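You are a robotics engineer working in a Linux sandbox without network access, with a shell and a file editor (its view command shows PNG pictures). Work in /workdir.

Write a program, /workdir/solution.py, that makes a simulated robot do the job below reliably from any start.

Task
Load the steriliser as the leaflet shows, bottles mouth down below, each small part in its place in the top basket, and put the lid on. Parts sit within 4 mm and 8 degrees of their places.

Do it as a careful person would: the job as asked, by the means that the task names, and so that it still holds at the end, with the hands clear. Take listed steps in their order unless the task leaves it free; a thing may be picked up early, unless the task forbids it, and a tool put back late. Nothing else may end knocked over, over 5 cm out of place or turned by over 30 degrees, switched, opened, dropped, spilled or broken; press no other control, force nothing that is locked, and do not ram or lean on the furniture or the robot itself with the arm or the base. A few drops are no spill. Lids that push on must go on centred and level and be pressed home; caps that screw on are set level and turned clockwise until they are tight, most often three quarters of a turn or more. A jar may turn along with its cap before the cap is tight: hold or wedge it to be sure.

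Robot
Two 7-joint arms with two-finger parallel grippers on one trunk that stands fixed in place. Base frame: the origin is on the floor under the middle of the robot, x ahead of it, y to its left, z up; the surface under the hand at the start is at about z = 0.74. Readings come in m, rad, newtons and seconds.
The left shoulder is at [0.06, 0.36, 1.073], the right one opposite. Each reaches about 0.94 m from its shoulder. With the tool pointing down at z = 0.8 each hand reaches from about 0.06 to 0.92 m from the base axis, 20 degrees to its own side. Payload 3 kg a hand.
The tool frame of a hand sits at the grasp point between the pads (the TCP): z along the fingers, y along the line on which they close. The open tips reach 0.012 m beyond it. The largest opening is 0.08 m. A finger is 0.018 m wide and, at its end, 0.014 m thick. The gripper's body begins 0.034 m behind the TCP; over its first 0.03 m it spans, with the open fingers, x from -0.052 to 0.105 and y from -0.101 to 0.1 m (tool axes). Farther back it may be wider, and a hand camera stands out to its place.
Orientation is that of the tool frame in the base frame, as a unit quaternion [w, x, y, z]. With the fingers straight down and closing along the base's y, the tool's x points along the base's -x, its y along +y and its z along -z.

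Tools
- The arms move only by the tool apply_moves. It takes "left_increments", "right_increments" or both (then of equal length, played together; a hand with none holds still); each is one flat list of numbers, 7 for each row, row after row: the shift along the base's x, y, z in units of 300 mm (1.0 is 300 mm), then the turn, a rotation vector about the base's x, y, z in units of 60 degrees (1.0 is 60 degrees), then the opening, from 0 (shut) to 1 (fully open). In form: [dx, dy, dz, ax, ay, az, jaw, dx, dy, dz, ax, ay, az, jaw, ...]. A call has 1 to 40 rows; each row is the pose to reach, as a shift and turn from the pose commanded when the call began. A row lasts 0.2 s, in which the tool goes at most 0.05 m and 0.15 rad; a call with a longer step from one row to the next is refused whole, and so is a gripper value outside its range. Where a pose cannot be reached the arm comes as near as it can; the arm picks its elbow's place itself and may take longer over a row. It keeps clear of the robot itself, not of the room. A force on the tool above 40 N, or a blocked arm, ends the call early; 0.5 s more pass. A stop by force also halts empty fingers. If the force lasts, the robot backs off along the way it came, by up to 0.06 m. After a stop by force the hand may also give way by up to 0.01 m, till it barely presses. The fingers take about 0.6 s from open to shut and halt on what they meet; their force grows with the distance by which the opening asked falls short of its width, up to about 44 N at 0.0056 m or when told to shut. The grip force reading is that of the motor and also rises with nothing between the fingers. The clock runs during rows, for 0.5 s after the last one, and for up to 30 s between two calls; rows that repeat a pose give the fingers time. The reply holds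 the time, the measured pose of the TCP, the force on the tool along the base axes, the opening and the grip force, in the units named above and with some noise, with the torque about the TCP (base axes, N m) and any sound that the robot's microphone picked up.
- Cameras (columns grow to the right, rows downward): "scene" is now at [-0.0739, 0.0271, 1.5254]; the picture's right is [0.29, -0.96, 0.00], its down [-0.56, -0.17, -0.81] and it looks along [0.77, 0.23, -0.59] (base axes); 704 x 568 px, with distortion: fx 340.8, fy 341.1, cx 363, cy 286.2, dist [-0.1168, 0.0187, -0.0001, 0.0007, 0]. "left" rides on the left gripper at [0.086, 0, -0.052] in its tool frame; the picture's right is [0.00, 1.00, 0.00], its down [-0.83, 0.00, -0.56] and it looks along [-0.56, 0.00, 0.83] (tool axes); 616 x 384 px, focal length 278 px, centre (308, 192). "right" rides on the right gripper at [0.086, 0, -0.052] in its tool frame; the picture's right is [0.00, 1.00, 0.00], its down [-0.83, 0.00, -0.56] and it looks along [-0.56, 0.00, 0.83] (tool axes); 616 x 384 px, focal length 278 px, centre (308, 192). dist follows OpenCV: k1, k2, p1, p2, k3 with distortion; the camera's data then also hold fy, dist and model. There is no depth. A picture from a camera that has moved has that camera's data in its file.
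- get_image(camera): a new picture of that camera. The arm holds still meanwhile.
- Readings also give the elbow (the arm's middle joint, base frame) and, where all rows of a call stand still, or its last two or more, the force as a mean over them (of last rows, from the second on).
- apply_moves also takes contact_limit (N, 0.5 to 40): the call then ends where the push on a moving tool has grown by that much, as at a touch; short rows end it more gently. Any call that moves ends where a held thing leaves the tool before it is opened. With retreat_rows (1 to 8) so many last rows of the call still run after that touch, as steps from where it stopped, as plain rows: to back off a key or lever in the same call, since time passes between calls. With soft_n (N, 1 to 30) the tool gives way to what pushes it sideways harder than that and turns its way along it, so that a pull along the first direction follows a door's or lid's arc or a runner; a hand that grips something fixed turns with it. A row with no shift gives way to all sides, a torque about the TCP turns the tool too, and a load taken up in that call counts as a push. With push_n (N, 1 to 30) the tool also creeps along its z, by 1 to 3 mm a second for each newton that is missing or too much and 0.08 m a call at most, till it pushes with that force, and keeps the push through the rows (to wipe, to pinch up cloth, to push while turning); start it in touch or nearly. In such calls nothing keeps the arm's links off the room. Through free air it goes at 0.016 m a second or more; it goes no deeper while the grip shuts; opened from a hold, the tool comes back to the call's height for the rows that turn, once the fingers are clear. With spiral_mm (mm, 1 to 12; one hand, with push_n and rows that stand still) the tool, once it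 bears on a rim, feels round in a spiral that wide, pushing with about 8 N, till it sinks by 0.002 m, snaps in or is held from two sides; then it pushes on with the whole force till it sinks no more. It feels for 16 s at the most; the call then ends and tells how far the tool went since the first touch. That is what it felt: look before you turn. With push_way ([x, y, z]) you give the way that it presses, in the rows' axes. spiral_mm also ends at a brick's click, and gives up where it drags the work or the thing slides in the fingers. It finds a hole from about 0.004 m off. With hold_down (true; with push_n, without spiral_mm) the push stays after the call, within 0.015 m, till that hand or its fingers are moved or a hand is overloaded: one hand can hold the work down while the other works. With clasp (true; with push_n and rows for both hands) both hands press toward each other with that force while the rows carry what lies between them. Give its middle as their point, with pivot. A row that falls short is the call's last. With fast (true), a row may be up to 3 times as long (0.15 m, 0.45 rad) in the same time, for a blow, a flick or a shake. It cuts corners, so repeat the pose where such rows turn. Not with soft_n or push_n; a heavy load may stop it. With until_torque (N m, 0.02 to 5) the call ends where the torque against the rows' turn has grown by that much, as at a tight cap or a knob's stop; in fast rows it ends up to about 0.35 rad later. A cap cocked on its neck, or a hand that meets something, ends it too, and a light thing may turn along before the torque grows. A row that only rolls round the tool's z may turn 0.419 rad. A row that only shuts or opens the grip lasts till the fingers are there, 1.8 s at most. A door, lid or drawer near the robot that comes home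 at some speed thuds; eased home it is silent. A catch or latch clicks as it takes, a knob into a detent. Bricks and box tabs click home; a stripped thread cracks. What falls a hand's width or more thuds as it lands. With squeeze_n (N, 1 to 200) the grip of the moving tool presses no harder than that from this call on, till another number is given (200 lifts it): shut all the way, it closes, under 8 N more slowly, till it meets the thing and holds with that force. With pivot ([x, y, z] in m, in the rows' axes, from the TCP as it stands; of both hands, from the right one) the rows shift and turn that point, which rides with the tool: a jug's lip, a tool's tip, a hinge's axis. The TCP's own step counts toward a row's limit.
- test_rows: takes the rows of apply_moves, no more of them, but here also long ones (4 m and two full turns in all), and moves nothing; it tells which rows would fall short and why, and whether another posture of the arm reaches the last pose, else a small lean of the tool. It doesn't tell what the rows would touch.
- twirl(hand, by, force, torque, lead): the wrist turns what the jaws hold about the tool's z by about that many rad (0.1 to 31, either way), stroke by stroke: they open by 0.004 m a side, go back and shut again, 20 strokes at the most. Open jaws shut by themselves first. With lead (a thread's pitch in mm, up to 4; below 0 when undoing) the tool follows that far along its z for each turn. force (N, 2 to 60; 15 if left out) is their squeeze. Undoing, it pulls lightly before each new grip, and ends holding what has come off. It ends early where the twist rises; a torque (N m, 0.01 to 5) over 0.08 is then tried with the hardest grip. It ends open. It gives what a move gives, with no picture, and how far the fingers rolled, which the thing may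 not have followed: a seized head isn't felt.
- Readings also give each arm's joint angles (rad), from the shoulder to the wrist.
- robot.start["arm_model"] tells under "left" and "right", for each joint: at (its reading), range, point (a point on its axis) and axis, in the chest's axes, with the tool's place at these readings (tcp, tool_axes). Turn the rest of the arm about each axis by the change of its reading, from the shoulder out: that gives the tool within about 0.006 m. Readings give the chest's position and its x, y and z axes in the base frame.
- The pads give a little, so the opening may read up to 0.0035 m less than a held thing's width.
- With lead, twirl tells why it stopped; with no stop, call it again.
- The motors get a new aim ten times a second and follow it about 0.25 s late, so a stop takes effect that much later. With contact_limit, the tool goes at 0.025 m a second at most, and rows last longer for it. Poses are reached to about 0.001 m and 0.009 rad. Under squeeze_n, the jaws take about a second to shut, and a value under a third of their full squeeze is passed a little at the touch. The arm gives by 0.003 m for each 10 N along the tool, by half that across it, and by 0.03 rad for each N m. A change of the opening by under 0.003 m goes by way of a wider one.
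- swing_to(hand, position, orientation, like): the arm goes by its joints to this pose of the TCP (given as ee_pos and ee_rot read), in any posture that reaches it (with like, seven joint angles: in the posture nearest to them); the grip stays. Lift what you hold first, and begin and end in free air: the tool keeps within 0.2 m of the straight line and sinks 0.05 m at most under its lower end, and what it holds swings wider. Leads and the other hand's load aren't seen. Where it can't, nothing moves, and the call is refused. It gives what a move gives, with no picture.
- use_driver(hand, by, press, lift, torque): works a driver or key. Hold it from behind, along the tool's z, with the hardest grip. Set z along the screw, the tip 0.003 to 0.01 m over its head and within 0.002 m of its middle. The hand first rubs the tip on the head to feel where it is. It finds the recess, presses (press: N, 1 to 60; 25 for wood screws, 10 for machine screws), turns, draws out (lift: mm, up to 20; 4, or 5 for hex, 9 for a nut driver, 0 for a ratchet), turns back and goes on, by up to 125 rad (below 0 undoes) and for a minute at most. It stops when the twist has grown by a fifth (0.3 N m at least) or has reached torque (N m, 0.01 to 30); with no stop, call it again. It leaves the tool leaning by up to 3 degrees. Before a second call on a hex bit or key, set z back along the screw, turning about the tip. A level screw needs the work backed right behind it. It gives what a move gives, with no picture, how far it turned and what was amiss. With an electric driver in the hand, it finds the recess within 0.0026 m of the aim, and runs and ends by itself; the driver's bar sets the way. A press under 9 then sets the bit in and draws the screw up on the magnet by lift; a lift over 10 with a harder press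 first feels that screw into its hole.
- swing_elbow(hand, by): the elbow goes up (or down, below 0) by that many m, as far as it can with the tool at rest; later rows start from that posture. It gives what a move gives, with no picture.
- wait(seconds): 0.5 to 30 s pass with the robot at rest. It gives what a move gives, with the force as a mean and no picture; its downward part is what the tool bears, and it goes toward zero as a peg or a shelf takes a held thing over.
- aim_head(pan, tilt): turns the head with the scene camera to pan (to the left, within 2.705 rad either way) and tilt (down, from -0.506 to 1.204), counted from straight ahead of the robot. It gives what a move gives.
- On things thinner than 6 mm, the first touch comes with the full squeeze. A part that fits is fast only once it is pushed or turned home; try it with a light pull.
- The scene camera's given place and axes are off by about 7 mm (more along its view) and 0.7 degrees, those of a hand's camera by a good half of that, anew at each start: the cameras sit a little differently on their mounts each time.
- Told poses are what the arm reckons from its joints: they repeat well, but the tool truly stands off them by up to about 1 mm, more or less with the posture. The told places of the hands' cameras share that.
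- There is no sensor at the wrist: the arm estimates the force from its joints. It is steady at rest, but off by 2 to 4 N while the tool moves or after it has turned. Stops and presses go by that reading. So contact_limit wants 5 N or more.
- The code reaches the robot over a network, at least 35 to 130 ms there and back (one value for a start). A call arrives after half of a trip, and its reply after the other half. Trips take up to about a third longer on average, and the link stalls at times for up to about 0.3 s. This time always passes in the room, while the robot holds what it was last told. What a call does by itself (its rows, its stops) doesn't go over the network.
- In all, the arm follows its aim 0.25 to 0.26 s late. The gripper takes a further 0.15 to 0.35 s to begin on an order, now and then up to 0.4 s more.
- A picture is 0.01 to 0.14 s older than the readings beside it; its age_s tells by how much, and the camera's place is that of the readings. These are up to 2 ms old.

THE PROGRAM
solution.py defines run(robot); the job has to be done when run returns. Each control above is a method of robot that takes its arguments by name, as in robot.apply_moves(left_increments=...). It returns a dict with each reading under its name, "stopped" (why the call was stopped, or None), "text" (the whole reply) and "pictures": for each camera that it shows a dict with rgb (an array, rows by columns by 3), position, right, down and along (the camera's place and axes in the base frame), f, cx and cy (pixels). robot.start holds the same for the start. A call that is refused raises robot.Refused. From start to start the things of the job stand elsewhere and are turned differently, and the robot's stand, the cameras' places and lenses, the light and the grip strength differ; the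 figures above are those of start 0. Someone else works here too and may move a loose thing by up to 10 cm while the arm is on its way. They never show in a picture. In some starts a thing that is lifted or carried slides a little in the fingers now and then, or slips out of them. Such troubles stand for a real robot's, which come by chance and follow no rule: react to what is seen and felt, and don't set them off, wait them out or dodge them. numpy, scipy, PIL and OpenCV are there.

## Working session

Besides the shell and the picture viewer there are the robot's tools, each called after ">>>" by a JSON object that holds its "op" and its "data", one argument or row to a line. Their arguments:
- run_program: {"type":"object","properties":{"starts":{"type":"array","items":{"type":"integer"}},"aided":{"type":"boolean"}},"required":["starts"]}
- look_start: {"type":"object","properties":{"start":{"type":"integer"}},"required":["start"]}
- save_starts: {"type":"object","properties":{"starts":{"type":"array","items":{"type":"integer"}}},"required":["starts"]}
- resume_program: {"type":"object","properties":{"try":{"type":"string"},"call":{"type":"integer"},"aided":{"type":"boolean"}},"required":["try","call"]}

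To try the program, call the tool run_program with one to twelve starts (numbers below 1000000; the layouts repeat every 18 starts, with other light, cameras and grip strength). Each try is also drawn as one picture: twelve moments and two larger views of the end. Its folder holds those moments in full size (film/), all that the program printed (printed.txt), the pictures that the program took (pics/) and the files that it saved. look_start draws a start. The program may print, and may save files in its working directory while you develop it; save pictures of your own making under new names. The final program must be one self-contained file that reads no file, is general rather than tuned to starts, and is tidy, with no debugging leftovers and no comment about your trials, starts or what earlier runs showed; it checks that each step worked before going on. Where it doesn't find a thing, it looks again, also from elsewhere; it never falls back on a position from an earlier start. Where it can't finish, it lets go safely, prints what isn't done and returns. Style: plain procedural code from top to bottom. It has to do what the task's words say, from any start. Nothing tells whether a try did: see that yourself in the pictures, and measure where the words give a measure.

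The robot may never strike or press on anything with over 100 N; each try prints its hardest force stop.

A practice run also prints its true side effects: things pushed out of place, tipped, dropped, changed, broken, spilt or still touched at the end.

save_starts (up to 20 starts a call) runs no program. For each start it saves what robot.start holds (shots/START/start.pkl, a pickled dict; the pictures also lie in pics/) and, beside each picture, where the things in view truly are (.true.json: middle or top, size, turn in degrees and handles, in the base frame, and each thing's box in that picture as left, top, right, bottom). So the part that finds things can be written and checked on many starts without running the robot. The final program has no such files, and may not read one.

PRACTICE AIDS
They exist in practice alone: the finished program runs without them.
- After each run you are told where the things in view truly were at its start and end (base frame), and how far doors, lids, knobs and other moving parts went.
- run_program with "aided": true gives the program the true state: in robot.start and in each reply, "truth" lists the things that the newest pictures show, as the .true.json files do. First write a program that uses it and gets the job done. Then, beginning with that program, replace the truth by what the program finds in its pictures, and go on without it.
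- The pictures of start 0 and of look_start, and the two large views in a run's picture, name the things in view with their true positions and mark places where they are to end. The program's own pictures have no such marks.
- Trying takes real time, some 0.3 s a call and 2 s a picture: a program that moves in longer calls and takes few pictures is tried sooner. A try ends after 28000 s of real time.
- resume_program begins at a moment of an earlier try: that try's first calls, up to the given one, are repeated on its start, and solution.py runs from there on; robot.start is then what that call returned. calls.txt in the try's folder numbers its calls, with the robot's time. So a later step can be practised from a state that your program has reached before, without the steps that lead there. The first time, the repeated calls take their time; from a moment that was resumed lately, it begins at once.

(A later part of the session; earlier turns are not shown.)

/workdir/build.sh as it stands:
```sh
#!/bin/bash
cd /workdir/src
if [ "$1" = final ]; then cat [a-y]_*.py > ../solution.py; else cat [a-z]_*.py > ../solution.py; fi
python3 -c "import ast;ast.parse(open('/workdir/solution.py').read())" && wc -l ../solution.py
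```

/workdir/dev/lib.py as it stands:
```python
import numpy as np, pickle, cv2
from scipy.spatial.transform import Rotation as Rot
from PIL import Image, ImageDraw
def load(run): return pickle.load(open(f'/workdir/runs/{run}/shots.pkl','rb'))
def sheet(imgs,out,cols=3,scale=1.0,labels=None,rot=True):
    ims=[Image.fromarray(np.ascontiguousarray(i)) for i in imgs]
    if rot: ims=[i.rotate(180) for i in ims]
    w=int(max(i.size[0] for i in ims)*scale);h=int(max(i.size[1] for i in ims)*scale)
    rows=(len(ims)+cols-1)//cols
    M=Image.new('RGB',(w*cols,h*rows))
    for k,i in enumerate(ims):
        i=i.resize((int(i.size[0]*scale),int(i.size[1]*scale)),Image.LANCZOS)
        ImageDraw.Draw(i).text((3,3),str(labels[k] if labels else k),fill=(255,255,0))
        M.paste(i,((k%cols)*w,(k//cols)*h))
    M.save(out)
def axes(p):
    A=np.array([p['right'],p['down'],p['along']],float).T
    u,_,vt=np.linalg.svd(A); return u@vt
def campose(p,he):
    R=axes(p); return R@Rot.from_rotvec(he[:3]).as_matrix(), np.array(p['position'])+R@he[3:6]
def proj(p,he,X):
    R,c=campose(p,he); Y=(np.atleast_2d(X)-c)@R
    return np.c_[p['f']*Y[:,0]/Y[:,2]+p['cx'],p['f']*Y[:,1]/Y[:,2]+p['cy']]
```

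```bash
cd /workdir && cat src/e_find.py src/f_plan.py
```

```text
# ------------------------------------------------------------------------------------------------------ finding

# Stretches of the table to look over, one after the other, for a thing that is not where it was last.
AREAS = np.array([(x, y, TABLE) for x in (400, 660, 840) for y in (-330, -110, 170, 470)], float)


def known(job, kind):
    return [thing for thing in job.things if thing.kind == kind]


def find_large(job, thing, pictures, centre):
    """Looks for the mat, the base, the basket or the lid: flat on the table, or on top of what it belongs on."""
    places = np.r_[centre[:2], TABLE] + grid(200, 200)
    searches = [(places, ON_TABLE)]
    if thing.kind in SEATS and not known(job, SEATS[thing.kind][0])[0].lost:
        searches.append((seat_pos(seats(job, thing.kind)[0]) + np.outer((0, 12, 24), UP), LOOSE))
    before = thing.pos, thing.rot
    for (places, freedom), picture in product(searches, pictures):
        starts = [new_thing(thing.kind, place, turn('z', yaw)) for place in places for yaw in range(-180, 0, 6)]
        ranked = best_shifts(starts, [picture], grid(104, 8), 5)[:3]
        guesses = [guess for score, guess in ranked if score > max(0.3, 0.87 * ranked[0][0])]
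        score = fit_best(job, thing, guesses, [picture], freedom, (14, 10, 7, 4, 2.5, 2)) if guesses else 0
        if score > SEEN - 0.05 and in_view(job, thing, [picture]):
            fit(job, [thing], pictures, freedom)
            thing.lost, thing.on = False, None
            return
    relocate(job, thing, *before)


def find_leaflet(job, pictures):
    """The leaflet leans behind the base, and only has to be kept clear of."""
    base = known(job, 'base')[0]
    starts = [new_thing('leaflet', (850, base.pos[1], TABLE + 3), turn('xz', (61, yaw))) for yaw in range(-105, -74, 3)]
    shifts = grid(120, 6)
    scores = np.array([match(start, pictures, [visible_edges(job, start, picture) for picture in pictures], shifts, 5)
                       for start in starts])
    start, shift = np.unravel_index(scores.argmax(), scores.shape)
    job.things.append(new_thing('leaflet', starts[start].pos + shifts[shift], starts[start].rot))


def apart(job, part):
    """Whether the part is clear of all others that are accounted for."""
    return all(np.linalg.norm(middle(part) - middle(other)) > 20
               for other in job.things if other.kind in PARTS and other is not part and not other.lost)


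def find_on_mat(job, kind, pictures):
    """Finds those parts of this kind that stand upright on the mat."""
    mat = known(job, 'mat')[0]
    starts = [new_thing(kind, mat.pos + shift + 4.2 * UP, mat.rot) for shift in grid(150, 50)]
    guesses = [guess for _, guess in best_shifts(starts, pictures, grid(25, 2.5), 2.5)[:20]]
    for part in known(job, kind):
        while part.lost and guesses:
            guess = guesses.pop(0)
            if apart(job, guess):
                part.lost = fit_best(job, part, [guess], pictures, ON_TABLE, (4, 2.5, 2)) < SEEN or not apart(job, part)
                part.on = mat


def unexplained(job, picture, colour):
    """From 0 to 1 for each pixel: whether it has this colour, which no known thing accounts for."""
    tint = np.exp(-(picture.mismatch[colour] / 0.14) ** 2) * picture.free
    for thing in job.things:
        for shape in SHAPES[thing.kind]:
            if shape.colour == colour and not thing.lost:
                spots = np.clip(project(picture, thing.pos + shape.skin[::5] @ thing.rot.T), -3000, 3000)
                cv2.fillConvexPoly(tint, cv2.convexHull(spots.astype(np.int32)), 0)
    return cv2.GaussianBlur(tint, (0, 0), 2.5)


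def sightings(job, kind, pictures, centre):
    """Points on the table, the mat or a tray over which the pictures show a blob of this kind's colour."""
    surfaces = relief(thing for thing in job.things if thing.kind not in PARTS and not thing.lost)
    surfaces = cv2.morphologyEx(cv2.dilate(surfaces, disc(2)), cv2.MORPH_OPEN, disc(22))
    spots = centre + grid(320, 6)
    spots[:, 2] = surfaces[cells(spots)]
    circle = np.array([(np.cos(angle), np.sin(angle)) for angle in np.arange(8) * np.pi / 4])
    scores = np.zeros(len(spots))
    for colour in {shape.colour for shape in SHAPES[kind]}:
        blobs = 0
        for picture in pictures:
            tint, around = unexplained(job, picture, colour), (circle @ picture.axes[:, :2].T)[:, None]
            inner, outer = (pixel(tint, project(picture, spots + 20 * UP + radius * around)) for radius in (11, 38))
            blobs += np.maximum(inner.mean(0) - np.median(outer, axis=0), 0) / len(pictures)
        scores = np.maximum(scores, blobs)
    found = []
    while len(found) < 6 and scores.max() > 0.05:
        found.append(spots[scores.argmax()])
        scores[np.linalg.norm(spots - found[-1], axis=1) < 32] = 0
    return found


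def find_part(job, part, pictures, centre):
    """Looks for a part that may have come to rest anywhere and any way up."""
    spins = [turn('zyz', (heading(part) - way, slant, way)) for slant in range(0, 181, 15)
             for way in np.linspace(0, 360, max(1, round(24 * np.sin(np.radians(slant)))), endpoint=False)]
    step = HEIGHTS[part.kind] / 30 + 1.5
    shifts = np.concatenate([grid(5 * step, step) + height * UP for height in (0, 8, 16)])
    best = 0, part.pos, part.rot
    for spot in sightings(job, part.kind, pictures, centre):
        starts = [new_thing(part.kind, spot, rot) for rot in spins]
        for start in starts:
            start.pos = start.pos + spot - np.r_[middle(start)[:2], skin(start)[:, 2].min()]
        guesses = [guess for _, guess in best_shifts(starts, pictures, shifts, 3)[:10]]
        score = fit_best(job, part, guesses, pictures, LOOSE, (7, 5, 4, 2.5, 2))
        if score > best[0] and apart(job, part) and skin(part)[:, 2].min() > TABLE - 5:
            best = score, part.pos, part.rot
        if best[0] > SURE:
            break
    part.lost, part.on = best[0] < SEEN + 0.05, None
    relocate(job, part, *best[1:])


def uncovered(job):
    """The things that can be checked: all but the leaflet and what the basket or the lid closes in."""
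    closed = [thing.on.kind for thing in job.things if thing.kind not in PARTS and thing.on and not thing.lost]
    return [thing for thing in job.things if thing.kind != 'leaflet' and thing.kind not in closed
            and not (thing.kind in PARTS and thing.on and thing.on.kind in closed)]


def look_over(job, target):
    """Looks at the target from three sides, checks the things near it, and seeks the lost ones there."""
    hand, side = ('left', -1) if target[1] > 0 else ('right', 1)
    pictures = views(job, hand, [(target, side * yaw) for yaw in (170, 60, -50)])
    for small, find in ((False, find_large), (True, find_part)) if pictures else ():
        for thing in uncovered(job):
            near = np.linalg.norm((thing.pos - target)[:2]) < (170 if small else 250)
            if (thing.kind in PARTS) == small and near and in_view(job, thing, pictures):
                on_mat = thing.on and thing.on.kind == 'mat'
                freedom = ON_TABLE if thing.kind in ('mat', 'base') else STANDING if on_mat else LOOSE
                thing.lost = not track(job, thing, pictures, freedom) or small and not apart(job, thing)
        for thing in job.things:
            if (thing.kind in PARTS) == small and thing.lost:
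                find(job, thing, pictures, target)


def take_stock(job):
    """Seeks each lost thing where it was last, and then all over the table."""
    for thing in job.things:
        if thing.lost:
            areas = AREAS[np.argsort(np.linalg.norm((AREAS - thing.pos)[:, :2], axis=1))]
            for target in [np.r_[thing.pos[:2], min(thing.pos[2], TABLE + 100)], *areas]:
                look_over(job, target)
                if not thing.lost:
                    return take_stock(job)
            raise GiveUp(f'a {thing.kind} is nowhere to be seen')


def survey(job):
    """Finds all things, and from the same pictures how each camera sits on its hand."""
    pictures = {}
    for hand, pose in (('left', PARKED['left'] + (40, 0, 0, 0, 0)), ('right', PARKED['right'] + (40, 230, 0, 0, 0))):
        move(job, hand, [raised(job.pose[hand], max(0, 1050 - job.pose[hand][2])), pose], WIDEST)
        pictures[hand] = [photograph(job, hand)]
    sides = {'mat': ('right', -280), 'base': ('right', 0), 'basket': ('left', 400), 'lid': ('left', 400)}
    job.things = [new_thing(kind, (720, y, TABLE), np.eye(3), lost=True) for kind, (_, y) in sides.items()]
    for thing in job.things:
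        find_large(job, thing, pictures[sides[thing.kind][0]], thing.pos)
    take_stock(job)
    mat, base, basket, lid = job.things
    job.sill_end = mat.pos[1] + 200

    rim = base.pos + 80 * UP
    pictures['right'] += views(job, 'right', [(rim, 30), (mat.pos, -60), (mat.pos, 70), (mat.pos, 180)])
    pictures['left'] += views(job, 'left', [((lid.pos + basket.pos) / 2, -10), (basket.pos, 50), (basket.pos, -170),
                                            (rim, -70)])
    for hand, things in (('left', [basket, base]), ('right', [mat, base])):
        fit(job, things, pictures[hand], ON_TABLE, (12, 8, 5), calibrate=True)
        fit(job, things, pictures[hand], ON_TABLE, calibrate=True)
    fit(job, [lid], pictures['left'], ON_TABLE, (10, 6, 4, 2))
    find_leaflet(job, pictures['left'] + pictures['right'])

    parts = [new_thing(kind, mat.pos, mat.rot, lost=True) for kind, count in PARTS.items() for _ in range(count)]
    job.things += parts
    for kind in ('bottle', 'hood', 'ring', 'teat', 'soother'):
        find_on_mat(job, kind, pictures['right'])
    fit(job, [part for part in parts if not part.lost] + [base], pictures['right'], ON_TABLE, calibrate=True)
    take_stock(job)


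# ----------------------------------------------------------------------------------------------------- planning

# For each kind, in the leaflet's order: what it goes on, and where its foot belongs in that thing's frame.
SEATS = {
    'bottle': ('base', [(u, v, 45.5) for u, v in mirrored(72, 40)]),
    'basket': ('base', [(0, 0, 149.5)]),
    'ring': ('basket', [(u, v, 3.8) for u, v in mirrored(52, 0) + mirrored(0, 56)]),
    'teat': ('basket', [(u, v, 3.8) for u, v in mirrored(52, 56)]),
    'soother': ('basket', [(u, v, 5) for u, v in mirrored(104, 0)]),
    'hood': ('basket', [(u, v, 3.8) for u, v in mirrored(104, 56)]),
    'lid': ('basket', [(0, 0, 24.5)]),
}

# tips: heights on the upright thing that the fingertips come down to, the surest first; fallen: the same for a fallen
# one; spare: how much higher they may stay; drop: how far above its seat it may be let go; play: room at each pad
# before they shut; squeeze, press: newtons in the grip and on the seat.
GRIPS = {kind: SimpleNamespace(tips=tips, fallen=fallen, spare=spare, drop=drop, play=play, squeeze=squeeze, press=press)
         for kind, tips, fallen, spare, drop, play, squeeze, press in (
             ('bottle', (75,), 76, 9, 6, 5, 22, 7), ('basket', (34,), 34, 2, 0, 9, 25, 12),
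             ('ring', (2.5,), 1, 4, 6, 4, 18, 7), ('teat', (4.5, 22), 4.5, 2, 7, 4, 15, 7),
             ('soother', (31.5,), 19, 0, 10, 5, 18, 7), ('hood', (10,), 10, 10, 14, 4, 18, 7),
             ('lid', (42,), 42, 4, 0, 8, 35, 20))}
YAWS, TILTS = np.arange(-240.0, 241, 10), np.arange(-45.0, 51, 5)
TABLE_TILTS = (-30, 45)    # the most that the hand can lean with its fingers down at the table


def seats(job, kind):
    """The places for this kind, as (the thing that has them, the spot in its frame)."""
    owner = known(job, SEATS[kind][0])[0]
    return [(owner, np.array(spot, float)) for spot in SEATS[kind][1]]


def seat_pos(seat):
    return seat[0].pos + seat[0].rot @ seat[1]


def seated(thing, seat):
    offset = middle(thing) - seat_pos(seat) - HEIGHTS[thing.kind] / 2 * UP
    if thing.lost or thing.hand or np.linalg.norm(offset[:2]) > 3.7:
        return False
    if thing.kind in PARTS:
        return abs(offset[2]) < 3 and lean(thing) < 7
    highest_corner = offset[2] + abs(thing.rot[2, :2]) @ TRAY
    return highest_corner < 3 and abs(wrap(heading(thing) - heading(seat[0]), 180)) < 2


def free_seats(job, kinds):
    """The (kind, seat) pairs still to be filled, in order, and the seats of each kind from the farthest on."""
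    return [(kind, seat) for kind in kinds
            for seat in sorted(seats(job, kind), key=lambda seat: -np.linalg.norm(seat_pos(seat) - SHOULDERS['right']))
            if not any(seated(thing, seat) for thing in known(job, kind))]


def misfit_cost(kind, angle):
    """What it costs to put a thing down turned by this angle from the way that the leaflet shows."""
    cost = {'basket': np.inf, 'lid': np.inf, 'soother': 80}.get(kind, 0)
    return np.where(abs(wrap(angle, 180)) < 1, 0, cost)


def grasp_poses(foot, axis, tip, yaws, tilts):
    """Poses in which the pads are on the axis of a thing, with the fingertips' last corner at the height `tip` on it."""
    poses = np.stack(np.broadcast_arrays(0.0, 0.0, 0.0, yaws, tilts), axis=-1).reshape(-1, 5)
    along = tool_axes(poses)[..., 2]
    height = tip + 5.5 * abs(along @ axis) + 9 * np.linalg.norm(np.cross(along, axis), axis=1)
    poses[:, :3] = foot + height[:, None] * axis - 6 * along
    return poses


def clearance_maps(job, target=None):
    return [height_map(job, margin, target) for margin in (2, 4, 8)]


def pose_costs(job, hand, poses, rise, opening, maps, lifts):
    """For each lift of each pose: its cost in nearness to things and to the arm's limits; infinite if it is unusable."""
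    costs = np.full((len(lifts), len(poses)), np.inf)
    usable = np.flatnonzero(strain(hand, poses) >= 0)
    for height in (0, rise):
        usable = usable[attainable(job, hand, raised(poses[usable], height))] if len(usable) else usable
    points = hand_points(opening)
    for heights, cost, gap in zip(maps, (30, 10, 0), (0.5, 1, 1.4)):
        if len(usable):
            clear = gaps(hand, poses[usable], points, heights) + lifts[:, None] > gap
            costs[:, usable] = np.where(clear, cost, costs[:, usable])
            usable = usable[clear[-1]]
    for pose in job.failed[hand]:
        costs += 50 * (np.linalg.norm(poses - pose, axis=1) < 28)
    costs += np.clip(25 - np.minimum(strain(hand, poses), strain(hand, raised(poses, rise))), 0, 25)
    costs += 100 * np.maximum(0.35 - wrist_bend(hand, poses), 0)
    return costs + 0.5 * abs(poses[:, 4]) + 0.2 * np.maximum(-poses[:, 4], 0)


def rise_over(thing, pose):
    """How far above this grasp the hand waits, with the fingertips clear of the thing."""
    return skin(thing)[:, 2].max() + 28 - pose[2]


def rise_at(seat):
    """How far above its seat a thing waits, clear of the whole of what it goes into."""
    return skin(seat[0])[:, 2].max() + 12 - seat_pos(seat)[2]


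def breadth(kind, tip):
    """The width of an upright thing between pads that come down to this height on it."""
    points = SKINS[kind]
    return 2 * np.linalg.norm(points[points[:, 2] > tip, :2], axis=1).max()


def seating_costs(job, hand, thing, tip, seat):
    """For each lift, tilt and yaw of a grasp on the upright thing: the cost of the best way to seat it from there."""
    grip, offset = GRIPS[thing.kind], wrap(heading(seat[0]) - heading(thing), 10)
    poses = grasp_poses(seat_pos(seat), UP, tip, YAWS + offset, TILTS[:, None])
    costs = pose_costs(job, hand, poses, rise_at(seat) + grip.spare + 6, breadth(thing.kind, tip) + 2 * grip.play,
                       clearance_maps(job), np.arange(grip.spare + grip.drop + 1) - 0.3)
    costs = np.min([costs[drop:drop + grip.spare + 1] + 2 * drop for drop in range(grip.drop + 1)], axis=0)
    change = YAWS + offset - YAWS[:, None]
    turning = 0.1 * abs(change) + misfit_cost(thing.kind, heading(thing) + change - heading(seat[0]))
    return (costs.reshape(-1, len(TILTS), 1, len(YAWS)) + turning).min(-1)


def cheapest_grasp(job, hand, thing, tip, costs, lifts, widths):
    """The plan with the least of these costs, which run over lifts, tilts and yaws."""
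    costs = costs + 3 * lifts[:, None, None] + 0.05 * abs(YAWS - job.pose[hand][3])
    lift, tilt, yaw = np.unravel_index(costs.argmin(), costs.shape)
    return SimpleNamespace(cost=costs.min(), hand=hand, thing=thing, tip=tip, lift=lifts[lift], tilt=TILTS[tilt],
                           yaw=YAWS[yaw], width=np.broadcast_to(widths, len(YAWS))[yaw])


def plan_upright(job, hand, things, tip, seat):
    """Plans for grasping each of these upright things: so as to reach the seat, or without one just to move it."""
    grip, width = GRIPS[things[0].kind], breadth(things[0].kind, tip)
    lifts, plans, seating = np.arange(grip.spare + 1), [], {}
    for thing in things:
        facing = round(heading(thing)) if misfit_cost(thing.kind, 90) else 0
        if facing not in seating:
            seating[facing] = seating_costs(job, hand, thing, tip, seat) if seat else 0
        poses = grasp_poses(thing.pos, thing.rot[:, 2], tip, YAWS, TILTS[:, None])
        costs = pose_costs(job, hand, poses, rise_over(thing, poses[0]), width + 2 * grip.play,
                           clearance_maps(job, thing), lifts).reshape(-1, len(TILTS), len(YAWS))
        costs += seating[facing] + 40 * grip.tips.index(tip)
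        if thing.kind not in PARTS:    # a low camera comes close to a broad thing, and sees little of its rim
            costs += 3 * np.maximum(-TILTS[:, None], 0)
        plans.append(cheapest_grasp(job, hand, thing, tip, costs, lifts, width))
    return plans


def plan_fallen(job, hand, thing):
    """The plan for grasping a fallen thing: across its axis if there is room, and so that the hand can right it."""
    grip, axis, maps = GRIPS[thing.kind], thing.rot[:, 2], clearance_maps(job, thing)
    lifts, costs, widths = np.arange(-4, 5), [], []
    for yaw in YAWS:
        poses = grasp_poses(thing.pos, axis, grip.fallen, yaw, TILTS)
        seen = axis @ tool_axes(poses)
        widths.append(2 * abs((skin(thing) - poses[0, :3]) @ tool_axes(poses[0])[:, 1]).max())
        opening = widths[-1] + 2 * grip.play
        cost = pose_costs(job, hand, poses, rise_over(thing, poses[0]), min(opening, WIDEST), maps, lifts)
        upright_at = np.degrees(np.arctan2(seen[:, 0], -seen[:, 2]))
        left_over = abs(upright_at - np.clip(upright_at, *TABLE_TILTS)) + 0.2 * abs(upright_at)
        askew = np.arcsin(abs(seen[:, 1]))
        costs.append(cost + left_over + 90 * np.sin(2 * askew) + 60 * askew + (np.inf if opening > WIDEST else 0))
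    return cheapest_grasp(job, hand, thing, grip.fallen, np.stack(costs, axis=-1), lifts, widths)


def upright(thing):
    return lean(thing) < (15 if thing.kind in PARTS else 30)


def plan_pick(job, kind, seat):
    """Which thing to take next, with which hand and how. Strays go first, as they may lie in the way of the others."""
    waiting = [thing for thing in known(job, kind) if not any(seated(thing, place) for place in seats(job, kind))]
    strays = [thing for thing in waiting if not upright(thing) or thing.pos[2] > TABLE + 30]
    hands = ('right', 'left') if kind in PARTS else ('left', 'right')
    for things, goal, hand in product((strays, waiting), (seat, None), hands):
        standing = [thing for thing in things if upright(thing)]
        plans = [plan for tip in GRIPS[kind].tips if standing for plan in plan_upright(job, hand, standing, tip, goal)]
        plans += [plan_fallen(job, hand, thing) for thing in things if goal is None and not upright(thing)]
        plans = [plan for plan in plans if np.isfinite(plan.cost)]
        if plans:
            return min(plans, key=lambda plan: plan.cost)
    raise GiveUp(f'no hand can get hold of a {kind}')


def put_poses(job, hand, place, yaws, tilts):
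    """Poses in which the thing in this hand has its foot over the place and its lowest point level with it."""
    thing, offset, rot = job.held[hand]
    poses = np.stack(np.broadcast_arrays(0.0, 0.0, 0.0, yaws, tilts), axis=-1).reshape(-1, 5)
    axes, points = tool_axes(poses), SKINS[thing.kind][::7]
    poses[:, :3] = place - axes @ offset
    poses[:, 2] += points[:, 2].min() - (axes[:, 2] @ rot @ points.T).min(1)
    return poses


def upright_tilt(job, hand):
    """The tilt at which the thing in this hand is upright."""
    axis = job.held[hand][2][:, 2]
    return np.degrees(np.arctan2(axis[0], -axis[2]))


def release_opening(job, hand):
    return min(job.width[hand] + 1 + 2 * GRIPS[job.held[hand][0].kind].play, WIDEST)


def plan_seating(job, hand, seat):
    """The pose in which the held thing is on its seat, and how far above that it has to be let go; or None."""
    thing, _, rot = job.held[hand]
    tilt, small = upright_tilt(job, hand), thing.kind in PARTS
    long_side = tool_axes((0, 0, 0, 0, tilt)) @ rot[:, 0]
    square = heading(seat[0]) - np.degrees(np.arctan2(long_side[1], long_side[0]))
    slants, drops = np.arange(-6, 7, 2) if small else np.zeros(1), np.arange(GRIPS[thing.kind].drop + 3 * small + 1)
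    poses = put_poses(job, hand, seat_pos(seat), YAWS + wrap(square, 10), tilt + slants[:, None])
    costs = pose_costs(job, hand, poses, rise_at(seat), release_opening(job, hand), clearance_maps(job), drops)
    costs += 2 * drops[:, None] + 7 * abs(poses[:, 4] - tilt) + 0.1 * abs(poses[:, 3] - job.pose[hand][3])
    costs += misfit_cost(thing.kind, poses[:, 3] - square)
    drop, best = np.unravel_index(costs.argmin(), costs.shape)
    return (poses[best], drops[drop]) if np.isfinite(costs.min()) and abs(rot[1, 2]) < 0.15 else None


def plan_setting_down(job, hand):
    """(Pose, floor height) pairs, the best first, for standing the held thing on the mat or on the table before it."""
    thing, _, rot = job.held[hand]
    mat, maps, surroundings = known(job, 'mat')[0], clearance_maps(job), height_map(job, 40)
    places = [mat.pos + (-290, along, 0) for along in (0, 120, 240, 360, 600)]
    places += [mat.pos + mat.rot @ (u, v, 4) for u, v in product((-80, 0, 80), (-45, 0, 45))]
    options = []
    for place in places:
        poses = put_poses(job, hand, place, YAWS[::3], TILTS[:, None])
        costs = pose_costs(job, hand, poses, 50, min(job.width[hand] + 24, WIDEST), maps, np.array([3]))[0]
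        costs += 2 * np.degrees(np.arccos(np.clip(tool_axes(poses)[:, 2] @ rot[:, 2], -1, 1)))
        costs += 0.1 * abs(poses[:, 3] - job.pose[hand][3]) + 0.1 * np.linalg.norm(place - (650, -250, TABLE))
        costs[gaps(hand, poses, load_points(job, hand), surroundings) < -4] = np.inf
        options += [(costs.min(), poses[costs.argmin()], place[2])] if np.isfinite(costs.min()) else []
    return [option[1:] for option in sorted(options, key=lambda option: option[0])]
```

```bash
cd /workdir && cat src/g_job.py src/z_dev.py; cat dev/t23.py; cat dev/fake.py; cat dev/odd.py
```

```text
# ------------------------------------------------------------------------------------------------------ the job

# Where else to try, along and across the steriliser, when a thing comes to rest too high on its seat.
NUDGES = np.array([(0, 0, 0), (0, 0, 0), (0, 2, 0), (0, -2, 0), (2, 0, 0), (-2, 0, 0)], float)


def take_hold(job, hand, thing):
    pos, axes = job.tool[hand]
    job.held[hand], thing.hand, thing.on = (thing, (thing.pos - pos) @ axes, axes.T @ thing.rot), hand, None


def let_go(job, hand, opening):
    """Opens the hand. Its thing counts as lost until it has been seen again."""
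    thing = job.held[hand][0]
    job.held[hand], thing.hand, thing.lost = None, None, True
    set_jaws(job, hand, opening)


def still_held(job, hand):
    """After a stop: whether the fingers still meet something when they shut."""
    set_jaws(job, hand, 0)
    return job.width[hand] > 6


def carry(job, hand, goal):
    """Takes the held thing to the goal, and tells whether it got there. A slip on the way is an upset."""
    for _ in range(3):
        path = route(job, hand, goal, job.width[hand])
        if path is None:
            break
        if move(job, hand, path) and job.width[hand] > 6:
            return True
        if not still_held(job, hand):
            kind = job.held[hand][0].kind
            let_go(job, hand, WIDEST)
            raise Upset(f'a {kind} slipped out of the fingers')
        unwind(job, hand)
    job.failed[hand].append(goal)
    return False


def pick(job, plan):
    hand, thing, grip = plan.hand, plan.thing, GRIPS[plan.thing.kind]
    opening = plan.width + 2 * grip.play

    def grasp():
        return raised(grasp_poses(thing.pos, thing.rot[:, 2], plan.tip, plan.yaw, plan.tilt)[0], plan.lift)

    def fail(reason):
        job.failed[hand].append(grasp())
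        thing.lost = True
        raise Upset(reason)

    make_room(job, hand)
    rise = rise_over(thing, grasp())
    if not travel(job, hand, raised(grasp(), rise), opening):
        fail(f'the hand did not get to a {thing.kind}')
    before = thing.pos
    if not track(job, thing, [photograph(job, hand)], STANDING) or np.linalg.norm(thing.pos - before) > 5:
        thing.lost = True
        raise Upset(f'a {thing.kind} is no longer where it was')
    move(job, hand, [raised(grasp(), rise), grasp()], contact_limit=8)
    if job.tool[hand][0][2] < grasp()[2] + 3:
        set_jaws(job, hand, 0, squeeze_n=grip.squeeze)
    narrowest = plan.width - 7 if upright(thing) else 6
    if not narrowest < job.width[hand] < opening - 3:
        set_jaws(job, hand, opening)
        move(job, hand, [raised(grasp(), rise)])
        fail(f'the fingers missed a {thing.kind}')

    pos, axes = job.tool[hand]
    across, axis = axes[:, 1], thing.rot[:, 2]
    squared = unit(axis - across * (axis @ across)) if abs(axis @ across) < 0.7 else axis
    spin = Rotation.align_vectors(squared, axis)[0].as_matrix()
    pinch = thing.pos + axis * ((pos - thing.pos) @ axis)
    relocate(job, thing, pinch + across * ((pos - pinch) @ across) + spin @ (thing.pos - pinch), spin @ thing.rot)
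    take_hold(job, hand, thing)


def aim_at_seat(job, hand, seat):
    """Brings the held thing over its seat and checks both in a picture. Returns the plan for seating it."""
    thing, owner = job.held[hand][0], seat[0]
    for _ in range(4):
        plan = plan_seating(job, hand, seat)
        if plan is None:
            break
        if not carry(job, hand, raised(plan[0], rise_at(seat))):
            continue
        pictures = [photograph(job, hand)]
        if not track(job, thing, pictures, IN_FINGERS):
            break
        take_hold(job, hand, thing)
        if in_view(job, owner, pictures) and not track(job, owner, pictures, STANDING if owner.on else ON_TABLE):
            owner.lost = True
            raise Upset(f'the {owner.kind} is no longer where it was')
        plan = plan_seating(job, hand, seat)
        if plan is not None and np.linalg.norm(plan[0][3:] - job.pose[hand][3:]) < 25:
            return plan
    job.failed[hand].append(raised(job.pose[hand], -rise_at(seat)))
    raise Upset(f'a {thing.kind} cannot be seated as it is held')


def put(job, hand, seat):
    """Lowers the held thing onto its seat, lets go once it is down, and checks that it stays there."""
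    thing, grip, rise = job.held[hand][0], GRIPS[job.held[hand][0].kind], rise_at(seat)
    for nudge in NUDGES:
        pose, drop = aim_at_seat(job, hand, seat)
        pose[:3] += seat[0].rot @ nudge
        opening = release_opening(job, hand)
        lowest = raised(pose, drop if thing.kind in PARTS else -0.4 * grip.press)
        move(job, hand, [raised(pose, rise), lowest], contact_limit=grip.press)
        if job.tool[hand][0][2] - pose[2] < max(drop, grip.drop) + 2.2 or not still_held(job, hand):
            break
        move(job, hand, [raised(pose, rise)])
    else:
        seat[0].lost = True
        raise Upset(f'a {thing.kind} does not go down onto its seat')

    low = job.pose[hand]
    clear = raised(low, rise_over(thing, low))
    let_go(job, hand, opening)
    relocate(job, thing, np.r_[thing.pos[:2], seat_pos(seat)[2]], turn('z', heading(thing)))
    thing.on = seat[0]
    for attempt in range(3):
        if attempt:    # a thing can cling to the pads, and comes off them when it is set down again
            move(job, hand, [raised(low, -1.5 * attempt)], contact_limit=7)
            set_jaws(job, hand, opening + 4 * attempt)
        move(job, hand, [clear])
        if track(job, thing, [photograph(job, hand)], STANDING):
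            thing.lost = False
            break
    if not seated(thing, seat):
        thing.lost = True
        raise Upset(f'a {thing.kind} does not show on its seat')


def set_down(job, hand, lowest):
    """Lowers the held thing until it touches, lets go and lifts the hand clear."""
    thing = job.held[hand][0]
    move(job, hand, [lowest], contact_limit=7)
    clear = raised(job.pose[hand], rise_over(thing, job.pose[hand]))
    let_go(job, hand, min(job.width[hand] + 24, WIDEST))
    move(job, hand, [raised(job.pose[hand], -1), clear])


def set_aside(job, hand):
    """Stands the held thing in a free place, from where it can be grasped anew."""
    for pose, floor in plan_setting_down(job, hand):
        if carry(job, hand, raised(pose, 40)):
            thing = job.held[hand][0]
            if track(job, thing, [photograph(job, hand)], IN_FINGERS):
                take_hold(job, hand, thing)
            return set_down(job, hand, raised(job.pose[hand], floor - 1 - skin(thing)[:, 2].min()))
    raise GiveUp('there is no room to set a thing down')


def recover(job):
    """After an upset: frees the hands and finds out where everything is."""
    for hand in SHOULDERS:
        if job.held[hand] is not None:
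            try:
                set_aside(job, hand)
            except Upset as upset:
                print('Looking again:', upset)
    take_stock(job)


def load(job, kinds):
    """Fills all seats of these kinds in order, until a look from three sides shows every one of them filled."""
    for _ in range(len(free_seats(job, kinds)) + 16):
        if not free_seats(job, kinds):
            look_over(job, seat_pos((known(job, 'base')[0], 120 * UP)))
            take_stock(job)
            if not free_seats(job, kinds):
                return
        kind, seat = free_seats(job, kinds)[0]
        plan = plan_pick(job, kind, seat)
        try:
            pick(job, plan)
            put(job, plan.hand, seat)
        except Upset as upset:
            print('Looking again:', upset)
            recover(job)
    raise GiveUp('too many steps went wrong')


def begin(robot):
    """All that is known: the things, each hand's measured and commanded pose, what it holds, and its camera."""
    job = SimpleNamespace(robot=robot, things=[], sill_end=-np.inf, tool={}, width={}, joints={}, commanded={},
                          held=dict.fromkeys(SHOULDERS), jaw=dict.fromkeys(SHOULDERS, WIDEST),
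                          pose={hand: np.zeros(5) for hand in SHOULDERS}, failed={hand: [] for hand in SHOULDERS},
                          mount={hand: np.zeros(6) for hand in SHOULDERS},
                          cast={hand: colour_cast(robot.start['pictures'][hand]['rgb']) for hand in SHOULDERS})
    take_readings(job, robot.start)
    for hand in SHOULDERS:
        adopt_reading(job, hand)
    return job


def run(robot):
    job = begin(robot)
    small_parts = ('ring', 'teat', 'soother', 'hood')
    try:
        survey(job)
        load(job, ('bottle',))
        load(job, ('bottle', 'basket'))
        load(job, small_parts)
        load(job, small_parts + ('lid',))
        print('The steriliser is loaded and its lid is on.')
    except (GiveUp, robot.Refused) as reason:
        missing = [kind for kind, _ in free_seats(job, SEATS)] if job.things else list(SEATS)
        print(f'Stopped, as {reason}. Not in place:', ', '.join(missing))
    for hand in SHOULDERS:
        if job.held[hand] is not None:
            set_down(job, hand, raised(job.pose[hand], TABLE - skin(job.held[hand][0])[:, 2].min()))
        park(job, hand)


def _watch():
    import time
    G = globals()
    def wrap_fn(name, after):
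        inner = G[name]
        def outer(*a, **k):
            t0 = time.process_time(); pre = [(x.pos, x.rot) for x in a if hasattr(x, 'rot')]
            r = inner(*a, **k)
            after(r, pre, time.process_time() - t0, *a, **k)
            return r
        G[name] = outer
    last = {}
    wrap_fn('fit_best', lambda r, pre, dt, *a, **k: last.update(score=r))
    def tr(r, pre, dt, job, t, pictures, freedom):
        d = t.pos - pre[0][0]; s = Rotation.from_matrix(t.rot @ pre[0][1].T).as_rotvec(degrees=True)
        if t.hand: d, s = d @ job.tool[t.hand][1], s @ job.tool[t.hand][1]
        print('   %s %s %.2f%s' % ('in hand' if t.hand else 'track%d' % len(pictures), t.kind, evidence(job, t, pictures) if r else last['score'], '' if r else ' UNSEEN'), d.round(1), s.round(1))
    wrap_fn('track', tr)
    wrap_fn('plan_pick', lambda p, pre, dt, job, kind, seat: print(kind, p.hand, p.thing.pos.round(), 'lean %.0f' % lean(p.thing), seat[1][:2], 'cost %.0f tip %g+%g yaw %g tilt %g w %.0f cpu %.1f' % (p.cost, p.tip, p.lift, p.yaw, p.tilt, p.width, dt)))
    wrap_fn('plan_seating', lambda p, pre, dt, job, hand, seat: last.update(seating=p))
    def lg(r, pre, dt, job, hand, opening):
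        p = last.pop('seating', None)
        if p is not None: print('   let go', (job.tool[hand][0] - p[0][:3]).round(1), 'drop', p[1], 'yaw %.0f tilt %.0f' % tuple(p[0][3:]))
        else: print('   let go at', job.pose[hand].round())
    wrap_fn('let_go', lg)
    for name in ('find_part', 'find_large'):
        wrap_fn(name, lambda r, pre, dt, job, t, *a: print('FIND', t.kind, 'lost' if t.lost else 'found', '%.2f' % last.get('score', 0), t.pos.round(1), 'lean %.0f head %.0f cpu %.0f' % (lean(t), heading(t), dt)))
    def lo(r, pre, dt, job, target):
        out = []
        for t in job.things:
            if t.kind in SEATS and t.on is not None and t.on.kind == SEATS[t.kind][0]:
                s = min(seats(job, t.kind), key=lambda s: np.linalg.norm(seat_pos(s) - t.pos)); o = middle(t) - seat_pos(s) - HEIGHTS[t.kind] / 2 * UP
                out.append('%s %.1f/%.1f/%.1f' % (t.kind[:2], np.linalg.norm(o[:2]), o[2], lean(t)))
        print('LOOK', target.round(), 'cpu %.0f' % dt, ' '.join(out))
    wrap_fn('look_over', lo)
    def sv(r, pre, dt, job):
        print('left', job.mount['left'].round(2)); print(job.mount['right'].round(2)); print('survey cpu %.0f' % dt, [(t.kind, t.pos.round(1).tolist(), round(heading(t))) for t in job.things[:5]])
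    wrap_fn('survey', sv)
    wrap_fn('begin', lambda r, *a: G.update(JOB=r))
_watch()


_run = run
def run(robot):
    import pickle, traceback, time
    log = []
    class Rec:
        start = robot.start
        Refused = robot.Refused
        def __getattr__(self, name):
            def call(**kw):
                r = getattr(robot, name)(**kw)
                slim = dict(r)
                if r.get('pictures'):
                    slim['pictures'] = {c: {**p, 'rgb': cv2.imencode('.png', p['rgb'])[1]} for c, p in r['pictures'].items()}
                log.append((name, kw, slim))
                extra = [l for l in r.get('text', '').split('\n') if not l.startswith(('stops so far', 'left_', 'right_', 'chest', 'head', 'time_s', 'left joints', 'right joints'))] if name == 'apply_moves' else [name] * (name != 'get_image')
                extra = [l for l in extra if l and 'changed by as much as was asked' not in l]
                if extra: print('  #%d' % len(log), r.get('time_s'), ' | '.join(extra)[:260])
                return r
            return call
    try:
        rec = Rec(); _run(rec)
    except Exception:
        print(traceback.format_exc()[-1200:])
    pickle.dump((robot.start, log), open('log.pkl', 'wb'))
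    print('calls', len(log), 'time', [r['time_s'] for n, k, r in log if 'time_s' in r][-1:], 'cpu %.0f' % time.process_time())
    print(' ' * 2600)
from fake import *
np.set_printoptions(suppress=True,linewidth=200)
s=int(sys.argv[1]); W=world(s); job0=SimpleNamespace(things=W)
for k in SEATS:
    if k!='lid':
        for t,seat in zip(known(job0,k),seats(job0,k)): t.pos=seat_pos(seat); t.rot=seat[0].rot; t.on=seat[0]
rt=built.route; at=built.attainable
def route(job,hand,goal,opening):
    r=rt(job,hand,goal,opening)
    if r is None:
        print('route',job.pose[hand].round(),goal.round(),strain(hand,goal[None]),at(job,hand,goal[None]))
        def att(job,hand,P):
            a=at(job,hand,P); b=P[~a]; print('  bad',(~a).sum(),'of',len(a),b[[0,-1]].round(),strain(hand,b).min().round(1)); return a
        built.attainable=att; rt(job,hand,goal,opening); built.attainable=at
    return r
built.route=route
print(show(W[3])); dry(W,s)
from mod import *
import json
class Fake:
    Refused=KeyError
    def __init__(s,st):
        s.start=st; s.p={h:np.array(st[h+'_ee_pos']) for h in SHOULDERS}; s.R={h:Rotation.from_quat(st[h+'_ee_rot'],scalar_first=True) for h in SHOULDERS}; s.w={h:.08 for h in SHOULDERS}; s.rows=0; s.calls=0; s.grip=0.04
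    def apply_moves(s,**kw):
        for h in SHOULDERS:
            if h+'_increments' in kw:
                r=np.array(kw[h+'_increments']).reshape(-1,7); assert len(r)<=40; s.rows+=len(r); s.calls+=1
                P=np.r_[np.zeros((1,3)),r[:,:3]*.3]; Q=Rotation.from_rotvec(np.r_[np.zeros((1,3)),r[:,3:6]*np.pi/3])
                assert np.linalg.norm(np.diff(P,axis=0),axis=1).max()<.05 and (Q[1:]*Q[:-1].inv()).magnitude().max()<.15
                s.p[h]=s.p[h]+P[-1]; s.R[h]=Q[-1]*s.R[h]; s.w[h]=r[-1,6]*.08 or s.grip
        out={'stopped':None,'text':''}
        for h in SHOULDERS: out.update({h+'_ee_pos':s.p[h],h+'_ee_rot':s.R[h].as_quat(scalar_first=True),h+'_grip_width':s.w[h],h+'_joint angles':[0]*7})
        return out
def world(start):
    """true base and parts from the saved start; basket, lid, leaflet from a run where there is one"""
    T={}
    for c in ['scene','left','right']:
        for t in json.load(open(f'/workdir/shots/{start}/pics/000_{c}.true.json'))['things']: T[(t['name'],tuple(t['centre']))]=t
    base=[t for t in T.values() if 'base' in t['name']][0]; bot=np.array([t['centre'] for t in T.values() if 'bottle' in t['name']])*1000
    x,y=bot[:,0].mean(),bot[:,1].max(); I=turn('z',-90); b=np.array(base['centre'])*1000
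    W=[new_thing('mat',(x-128,y-108,740),I),new_thing('base',(b[0],b[1],740),turn('z',base['yaw'])),new_thing('basket',(616,y+600,740),turn('z',-86)),new_thing('lid',(903.5,max(y+650,b[1]+425),740),turn('z',-100)),new_thing('leaflet',(max(b[0]+190,784),b[1]+30,743),turn('xz',(61,-90)))]
    f=glob.glob(f'/workdir/runs/008_start{start}/checks.pkl')
    if f:
        K={t[0]:t for t in pickle.load(open(f[0],'rb'))[0][2]}
        W=[new_thing(*K[k][:3]) for k in ('mat','base','basket','lid','leaflet')]
    return W+[new_thing(k,(x-64*i,y-72*j,z),I) for i,(k,z) in enumerate((('bottle',744),('hood',744),('ring',744),('teat',744),('soother',745))) for j in range(PARTS[k])]
def dry(things,start=0,verbose=True):
    rb=Fake(pickle.load(open(f'/workdir/shots/{start}/start.pkl','rb')))
    def survey(job):
        job.things=things; job.sill_end=things[0].pos[1]+200
        for h in SHOULDERS: move(job,h,[PARKED[h]],80)
    built.survey=survey; built.photograph=lambda *a:1; built.track=lambda *a,**k:True; built.in_view=lambda *a:True
    pk=built.pick; ps=built.put; out=[]
    def pick(job,plan):
        rb.grip=plan.width/1000; out.append('%s%s %.0f t%g+%g/%g'%(plan.thing.kind[:2],'L' if plan.hand=='left' else '',plan.cost,plan.tip,plan.lift,plan.tilt)); return pk(job,plan)
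    def put(job,hand,seat):
        p=plan_seating(job,hand,seat); out[-1]+=' NOSEAT' if p is None else ' d%d'%p[1] if p[1] else ''; return ps(job,hand,seat)
    built.pick=pick; built.put=put; t0=time.time(); built.run(rb); built.pick=pk; built.put=ps
    print(start,'rows',rb.rows,'calls',rb.calls,'cpu %.0f'%(time.time()-t0),'|'.join(out),flush=True)
if __name__=='__main__':
    for s in sys.argv[1].split(','): dry(world(int(s)),int(s))
import sys,re,glob,os
from truth import *
def verdict(d):
    """last true pose of everything that is up in the steriliser, against the seats"""
    if not os.path.exists(d+'/log.pkl'): return
    st,log=pickle.load(open(d+'/log.pkl','rb')); seen=[]
    for n,(name,kw,r) in enumerate(log):
        if name=='get_image':
            for t in r.get('truth') or []:
                k=NAMES.get(t['name'])
                if k: seen.append((n+1,k,np.array(t['centre'])*1000,t['tilt'],t['yaw']))
    if not seen: return
    last=lambda k:([(0,k,np.zeros(3))]+[s for s in seen if s[1]==k])[-1]
    b=last('base'); out=[]
    for k,(own,spots) in SEATS.items():
        o=b; z=740
        if own=='basket':
            z=889.5; o=last('basket') if last('basket')[2][2]>900 and last('basket')[2][2]<921 else b
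        row=[]
        for sp in spots:
            p=np.r_[o[2][:2],z]+turn('z',o[4])@sp+UP*H[k]/2
            c=[s for s in seen if s[1]==k and np.linalg.norm(s[2]-p)<20]
            if not c: row.append('?'); continue
            s=c[-1]; e=s[2]-p; bad=np.linalg.norm(e)>3.2 or s[3]>5
            row.append(('!' if bad else '')+'%.1f/%.0f/%.0f'%(np.linalg.norm(e[:2]),e[2],s[3])+('/y%.0f@%d'%(wrap(s[4]-o[4],180),s[0]) if k in('basket','lid') else '/y%.0f'%wrap(s[4]-o[4],180) if k=='soother' else ''))
        out.append(k[:2]+' '+' '.join(row))
    print('  TRUE',' | '.join(out))
for d in sorted(glob.glob('/workdir/runs/%03d_*'%int(sys.argv[1]))):
    if len(sys.argv)>2 and d.split('start')[-1] not in sys.argv[2].split(','): continue
    print('==',d.split('/')[-1]); head=''; nfind=0
    for l in open(d+'/printed.txt'):
        l=l.rstrip()
        if not l: continue
        v=re.findall(r'\[([^\]]*)\]',l); f=lambda s:max(abs(float(x)) for x in s.split())
        if ' cost ' in l:
            head=l
            if int(l.split('lean')[1].split()[0])>3: print(l[:150]); head=''
            continue
        odd=not l.startswith(('   track','   in hand','   let go','LOOK','left [','[','survey','FIND','The ster'))
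        if l.startswith('FIND'): nfind+=1; odd=nfind>4 or 'lost' in l
        if l.startswith(('   in hand','   track')):
            sc=float(re.search(r' (-?\d\.\d\d)',l).group(1)); odd=sc<0.58 or f(v[0])>4 or f(v[1])>7
        if l.startswith('   let go'): odd='drop' not in l or abs(float(v[0].split()[2])-float(l.split('drop')[1].split()[0]))>5
        if l.startswith('LOOK'):
            w=[m for m in re.findall(r'(\w\w) ([\d.]+)/(-?[\d.]+)/([\d.]+)',l) if float(m[1])>2.6 or abs(float(m[2]))>2 or float(m[3])>5]
            if w: print('LOOK',w)
        if l.startswith('calls'): head=''
        if odd:
            if head: print(head[:150]); head=''
            print(l[:190])
    verdict(d)
```

```bash
cd /workdir && ./build.sh && cat dev/mod.py && cd dev && (timeout 250 python3 t23.py 10 > /tmp/t10.txt 2>&1 & timeout 250 python3 t23.py 13 > /tmp/t13.txt 2>&1; wait; cat /tmp/t10.txt /tmp/t13.txt)
```

```text
1502 ../solution.py
import sys,glob,types,time,pickle
sys.path.insert(0,'/workdir/dev')
from lib import sheet, load as loadrun
src=''.join(open(f).read() for f in sorted(glob.glob('/workdir/src/[a-y]_*.py')))
open('/workdir/dev/built.py','w').write(src)
from built import *
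import built
def mkjob(): return SimpleNamespace(things=[],mount={'left':np.zeros(6),'right':np.zeros(6)},cast={'left':np.zeros(2),'right':np.zeros(2)})
def topic(job,p):
    h=p['cam']; s=p['state']; q=s[h+'_ee_rot']
    pic=aim(job,new_picture(job,h,p,(1000*np.array(s[h+'_ee_pos']),Rotation.from_quat(q,scalar_first=True).as_matrix()),1000*s[h+'_grip_width']))
    return pic
def draw(job,pic,things=None,k=2,crop=False):
    im=cv2.resize(np.clip(pic.smooth*1.3,0,255).astype(np.uint8),None,fx=k,fy=k,interpolation=cv2.INTER_CUBIC)
    fr=cv2.resize(pic.free.astype(np.uint8),None,fx=k,fy=k,interpolation=cv2.INTER_NEAREST); im[cv2.morphologyEx(fr,cv2.MORPH_GRADIENT,np.ones((2,2),np.uint8))>0]=(0,255,255)
    Q=[]
    for t in things or job.things:
        e=visible_edges(job,t,pic); q=project(pic,t.pos+e['point']@t.rot.T); Q.append(q)
        for s,b in zip(q,e['border']): cv2.circle(im,tuple(np.round(((s+.5)*k-.5)*16).astype(int).tolist()),14,(255,0,0) if b else (255,255,0),-1,cv2.LINE_AA,4)
    Q=np.concatenate(Q+[np.zeros((0,2))])
    if crop and len(Q):
        a=np.maximum(Q.min(0)-12,0).astype(int)*k; b=(Q.max(0)+12).astype(int)*k; im=im[a[1]:b[1],a[0]:b[0]]
    return im
def show(t): return '%s %s yaw %.2f tilt %.1f'%(t.kind,np.round(t.pos,1),heading(t),np.degrees(np.arccos(np.clip(t.rot[2,2],-1,1))))
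def residuals(job,items,reach=2.5):
    """items: (thing,picture) -> table per (kind, colour, r, z)"""
    T={}
    for t,p in items:
        e=visible_edges(job,t,p)
        if not len(e): continue
        X=t.pos+e['point']@t.rot.T; q=project(p,X); d=project(p,X+0.1*e['across']@t.rot.T)-q; n=unit(d)
        off=edge_offsets(p,e,q,n,reach)/(np.linalg.norm(d,axis=1)*10)
        r=np.full(len(e),1e9); G=(pixel(p.grain,q)*(n@(1,-1j))**2).real
        for s in SHAPES[t.kind]:
            rr=np.linalg.norm(np.maximum(abs(e['point'][:,:2]-s.at)-s.core,0),axis=1); ok=(e['colour']==s.colour)&(rr<=s.nodes[:,0].max()+.1)&(rr>0.5); r=np.where(ok,rr,r)
        for i in range(len(e)):
            az=e['across'][i,2]; flank=abs(e['normal'][i]@unit((p.eye-X[i])@t.rot))<0.05 and abs(az)<0.6
            z=e['point'][i,2]
            key=(t.kind,str(e['colour'][i]),'side' if flank else 'up' if az>0.25 else 'down' if az<-0.25 else 'lat',int(z//8*8+4) if flank else round(z,1),0 if flank else round(r[i]))
            T.setdefault(key,[]).append((off[i],az,G[i]))
    for k in sorted(T):
        a=np.array(T[k]); o=a[np.isfinite(a[:,0]),0]
        if len(a)>max(25,0.012*sum(map(len,T.values()))) and len(o)>5: print(*k,'n',len(a),'found %.2f med %.2f mad %.2f az %.2f ev %.2f'%(len(o)/len(a),np.median(o),np.median(abs(o-np.median(o))),a[:,1].mean(),a[:,2].mean()))
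lid [926.9 517.6 740. ] yaw -87.13 tilt 0.0
route [ 592.   22. 1066.   50.    6.] [ 923.  517.  831. -170.   35.] [10.22961047] [ True]
  bad 60 of 83 [[ 686.  163. 1006.  -12.   14.]
 [ 923.  517.  835. -170.   35.]] 11.0
  bad 2 of 101 [[ 916.  517.  838. -170.   35.]
 [ 923.  517.  835. -170.   35.]] 11.0
  bad 2 of 116 [[ 916.  517.  837. -170.   35.]
 [ 923.  517.  835. -170.   35.]] 11.0
  bad 20 of 144 [[ 480.  417.  949. -125.   29.]
 [ 923.  517.  835. -170.   35.]] -27.4
  bad 59 of 83 [[ 686.  163.  998.  -12.   14.]
 [ 923.  517.  834. -170.   35.]] 10.7
  bad 1 of 101 [[ 916.  517.  833. -170.   35.]
 [ 916.  517.  833. -170.   35.]] 14.6
  bad 1 of 116 [[ 916.  517.  833. -170.   35.]
 [ 916.  517.  833. -170.   35.]] 14.6
  bad 18 of 144 [[ 480.  417.  947. -125.   29.]
 [ 496.  517.  919. -170.   35.]] -27.2
Looking again: the hand did not get to a lid
The steriliser is loaded and its lid is on.
10 rows 432 calls 28 cpu 6 liL 98 t42+0/35|liL 107 t42+0/45
lid [903.5 525.  740. ] yaw -100.00 tilt 0.0
route [ 588.   25. 1066.   50.    6.] [ 901.  522.  831. -130.   40.] [18.42647736] [ True]
  bad 59 of 82 [[ 678.  168. 1010.   -2.   16.]
 [ 901.  522.  835. -130.   40.]] 13.2
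  bad 3 of 95 [[ 885.  522.  840. -130.   40.]
 [ 901.  522.  835. -130.   40.]] 19.2
  bad 3 of 108 [[ 885.  522.  840. -130.   40.]
 [ 901.  522.  835. -130.   40.]] 19.2
  bad 10 of 136 [[ 480.  486.  934. -117.   38.]
 [ 901.  522.  835. -130.   40.]] -14.5
  bad 58 of 82 [[ 678.  168.  999.   -2.   16.]
 [ 901.  522.  834. -130.   40.]] 15.4
  bad 2 of 95 [[ 885.  522.  836. -130.   40.]
 [ 893.  522.  833. -130.   40.]] 26.5
  bad 1 of 108 [[ 885.  522.  835. -130.   40.]
 [ 885.  522.  835. -130.   40.]] 34.7
  bad 8 of 136 [[ 480.  486.  931. -117.   38.]
 [ 885.  522.  834. -130.   40.]] -14.2
Looking again: the hand did not get to a lid
The steriliser is loaded and its lid is on.
13 rows 426 calls 28 cpu 7 liL 66 t42+0/40|liL 78 t42+0/35
```

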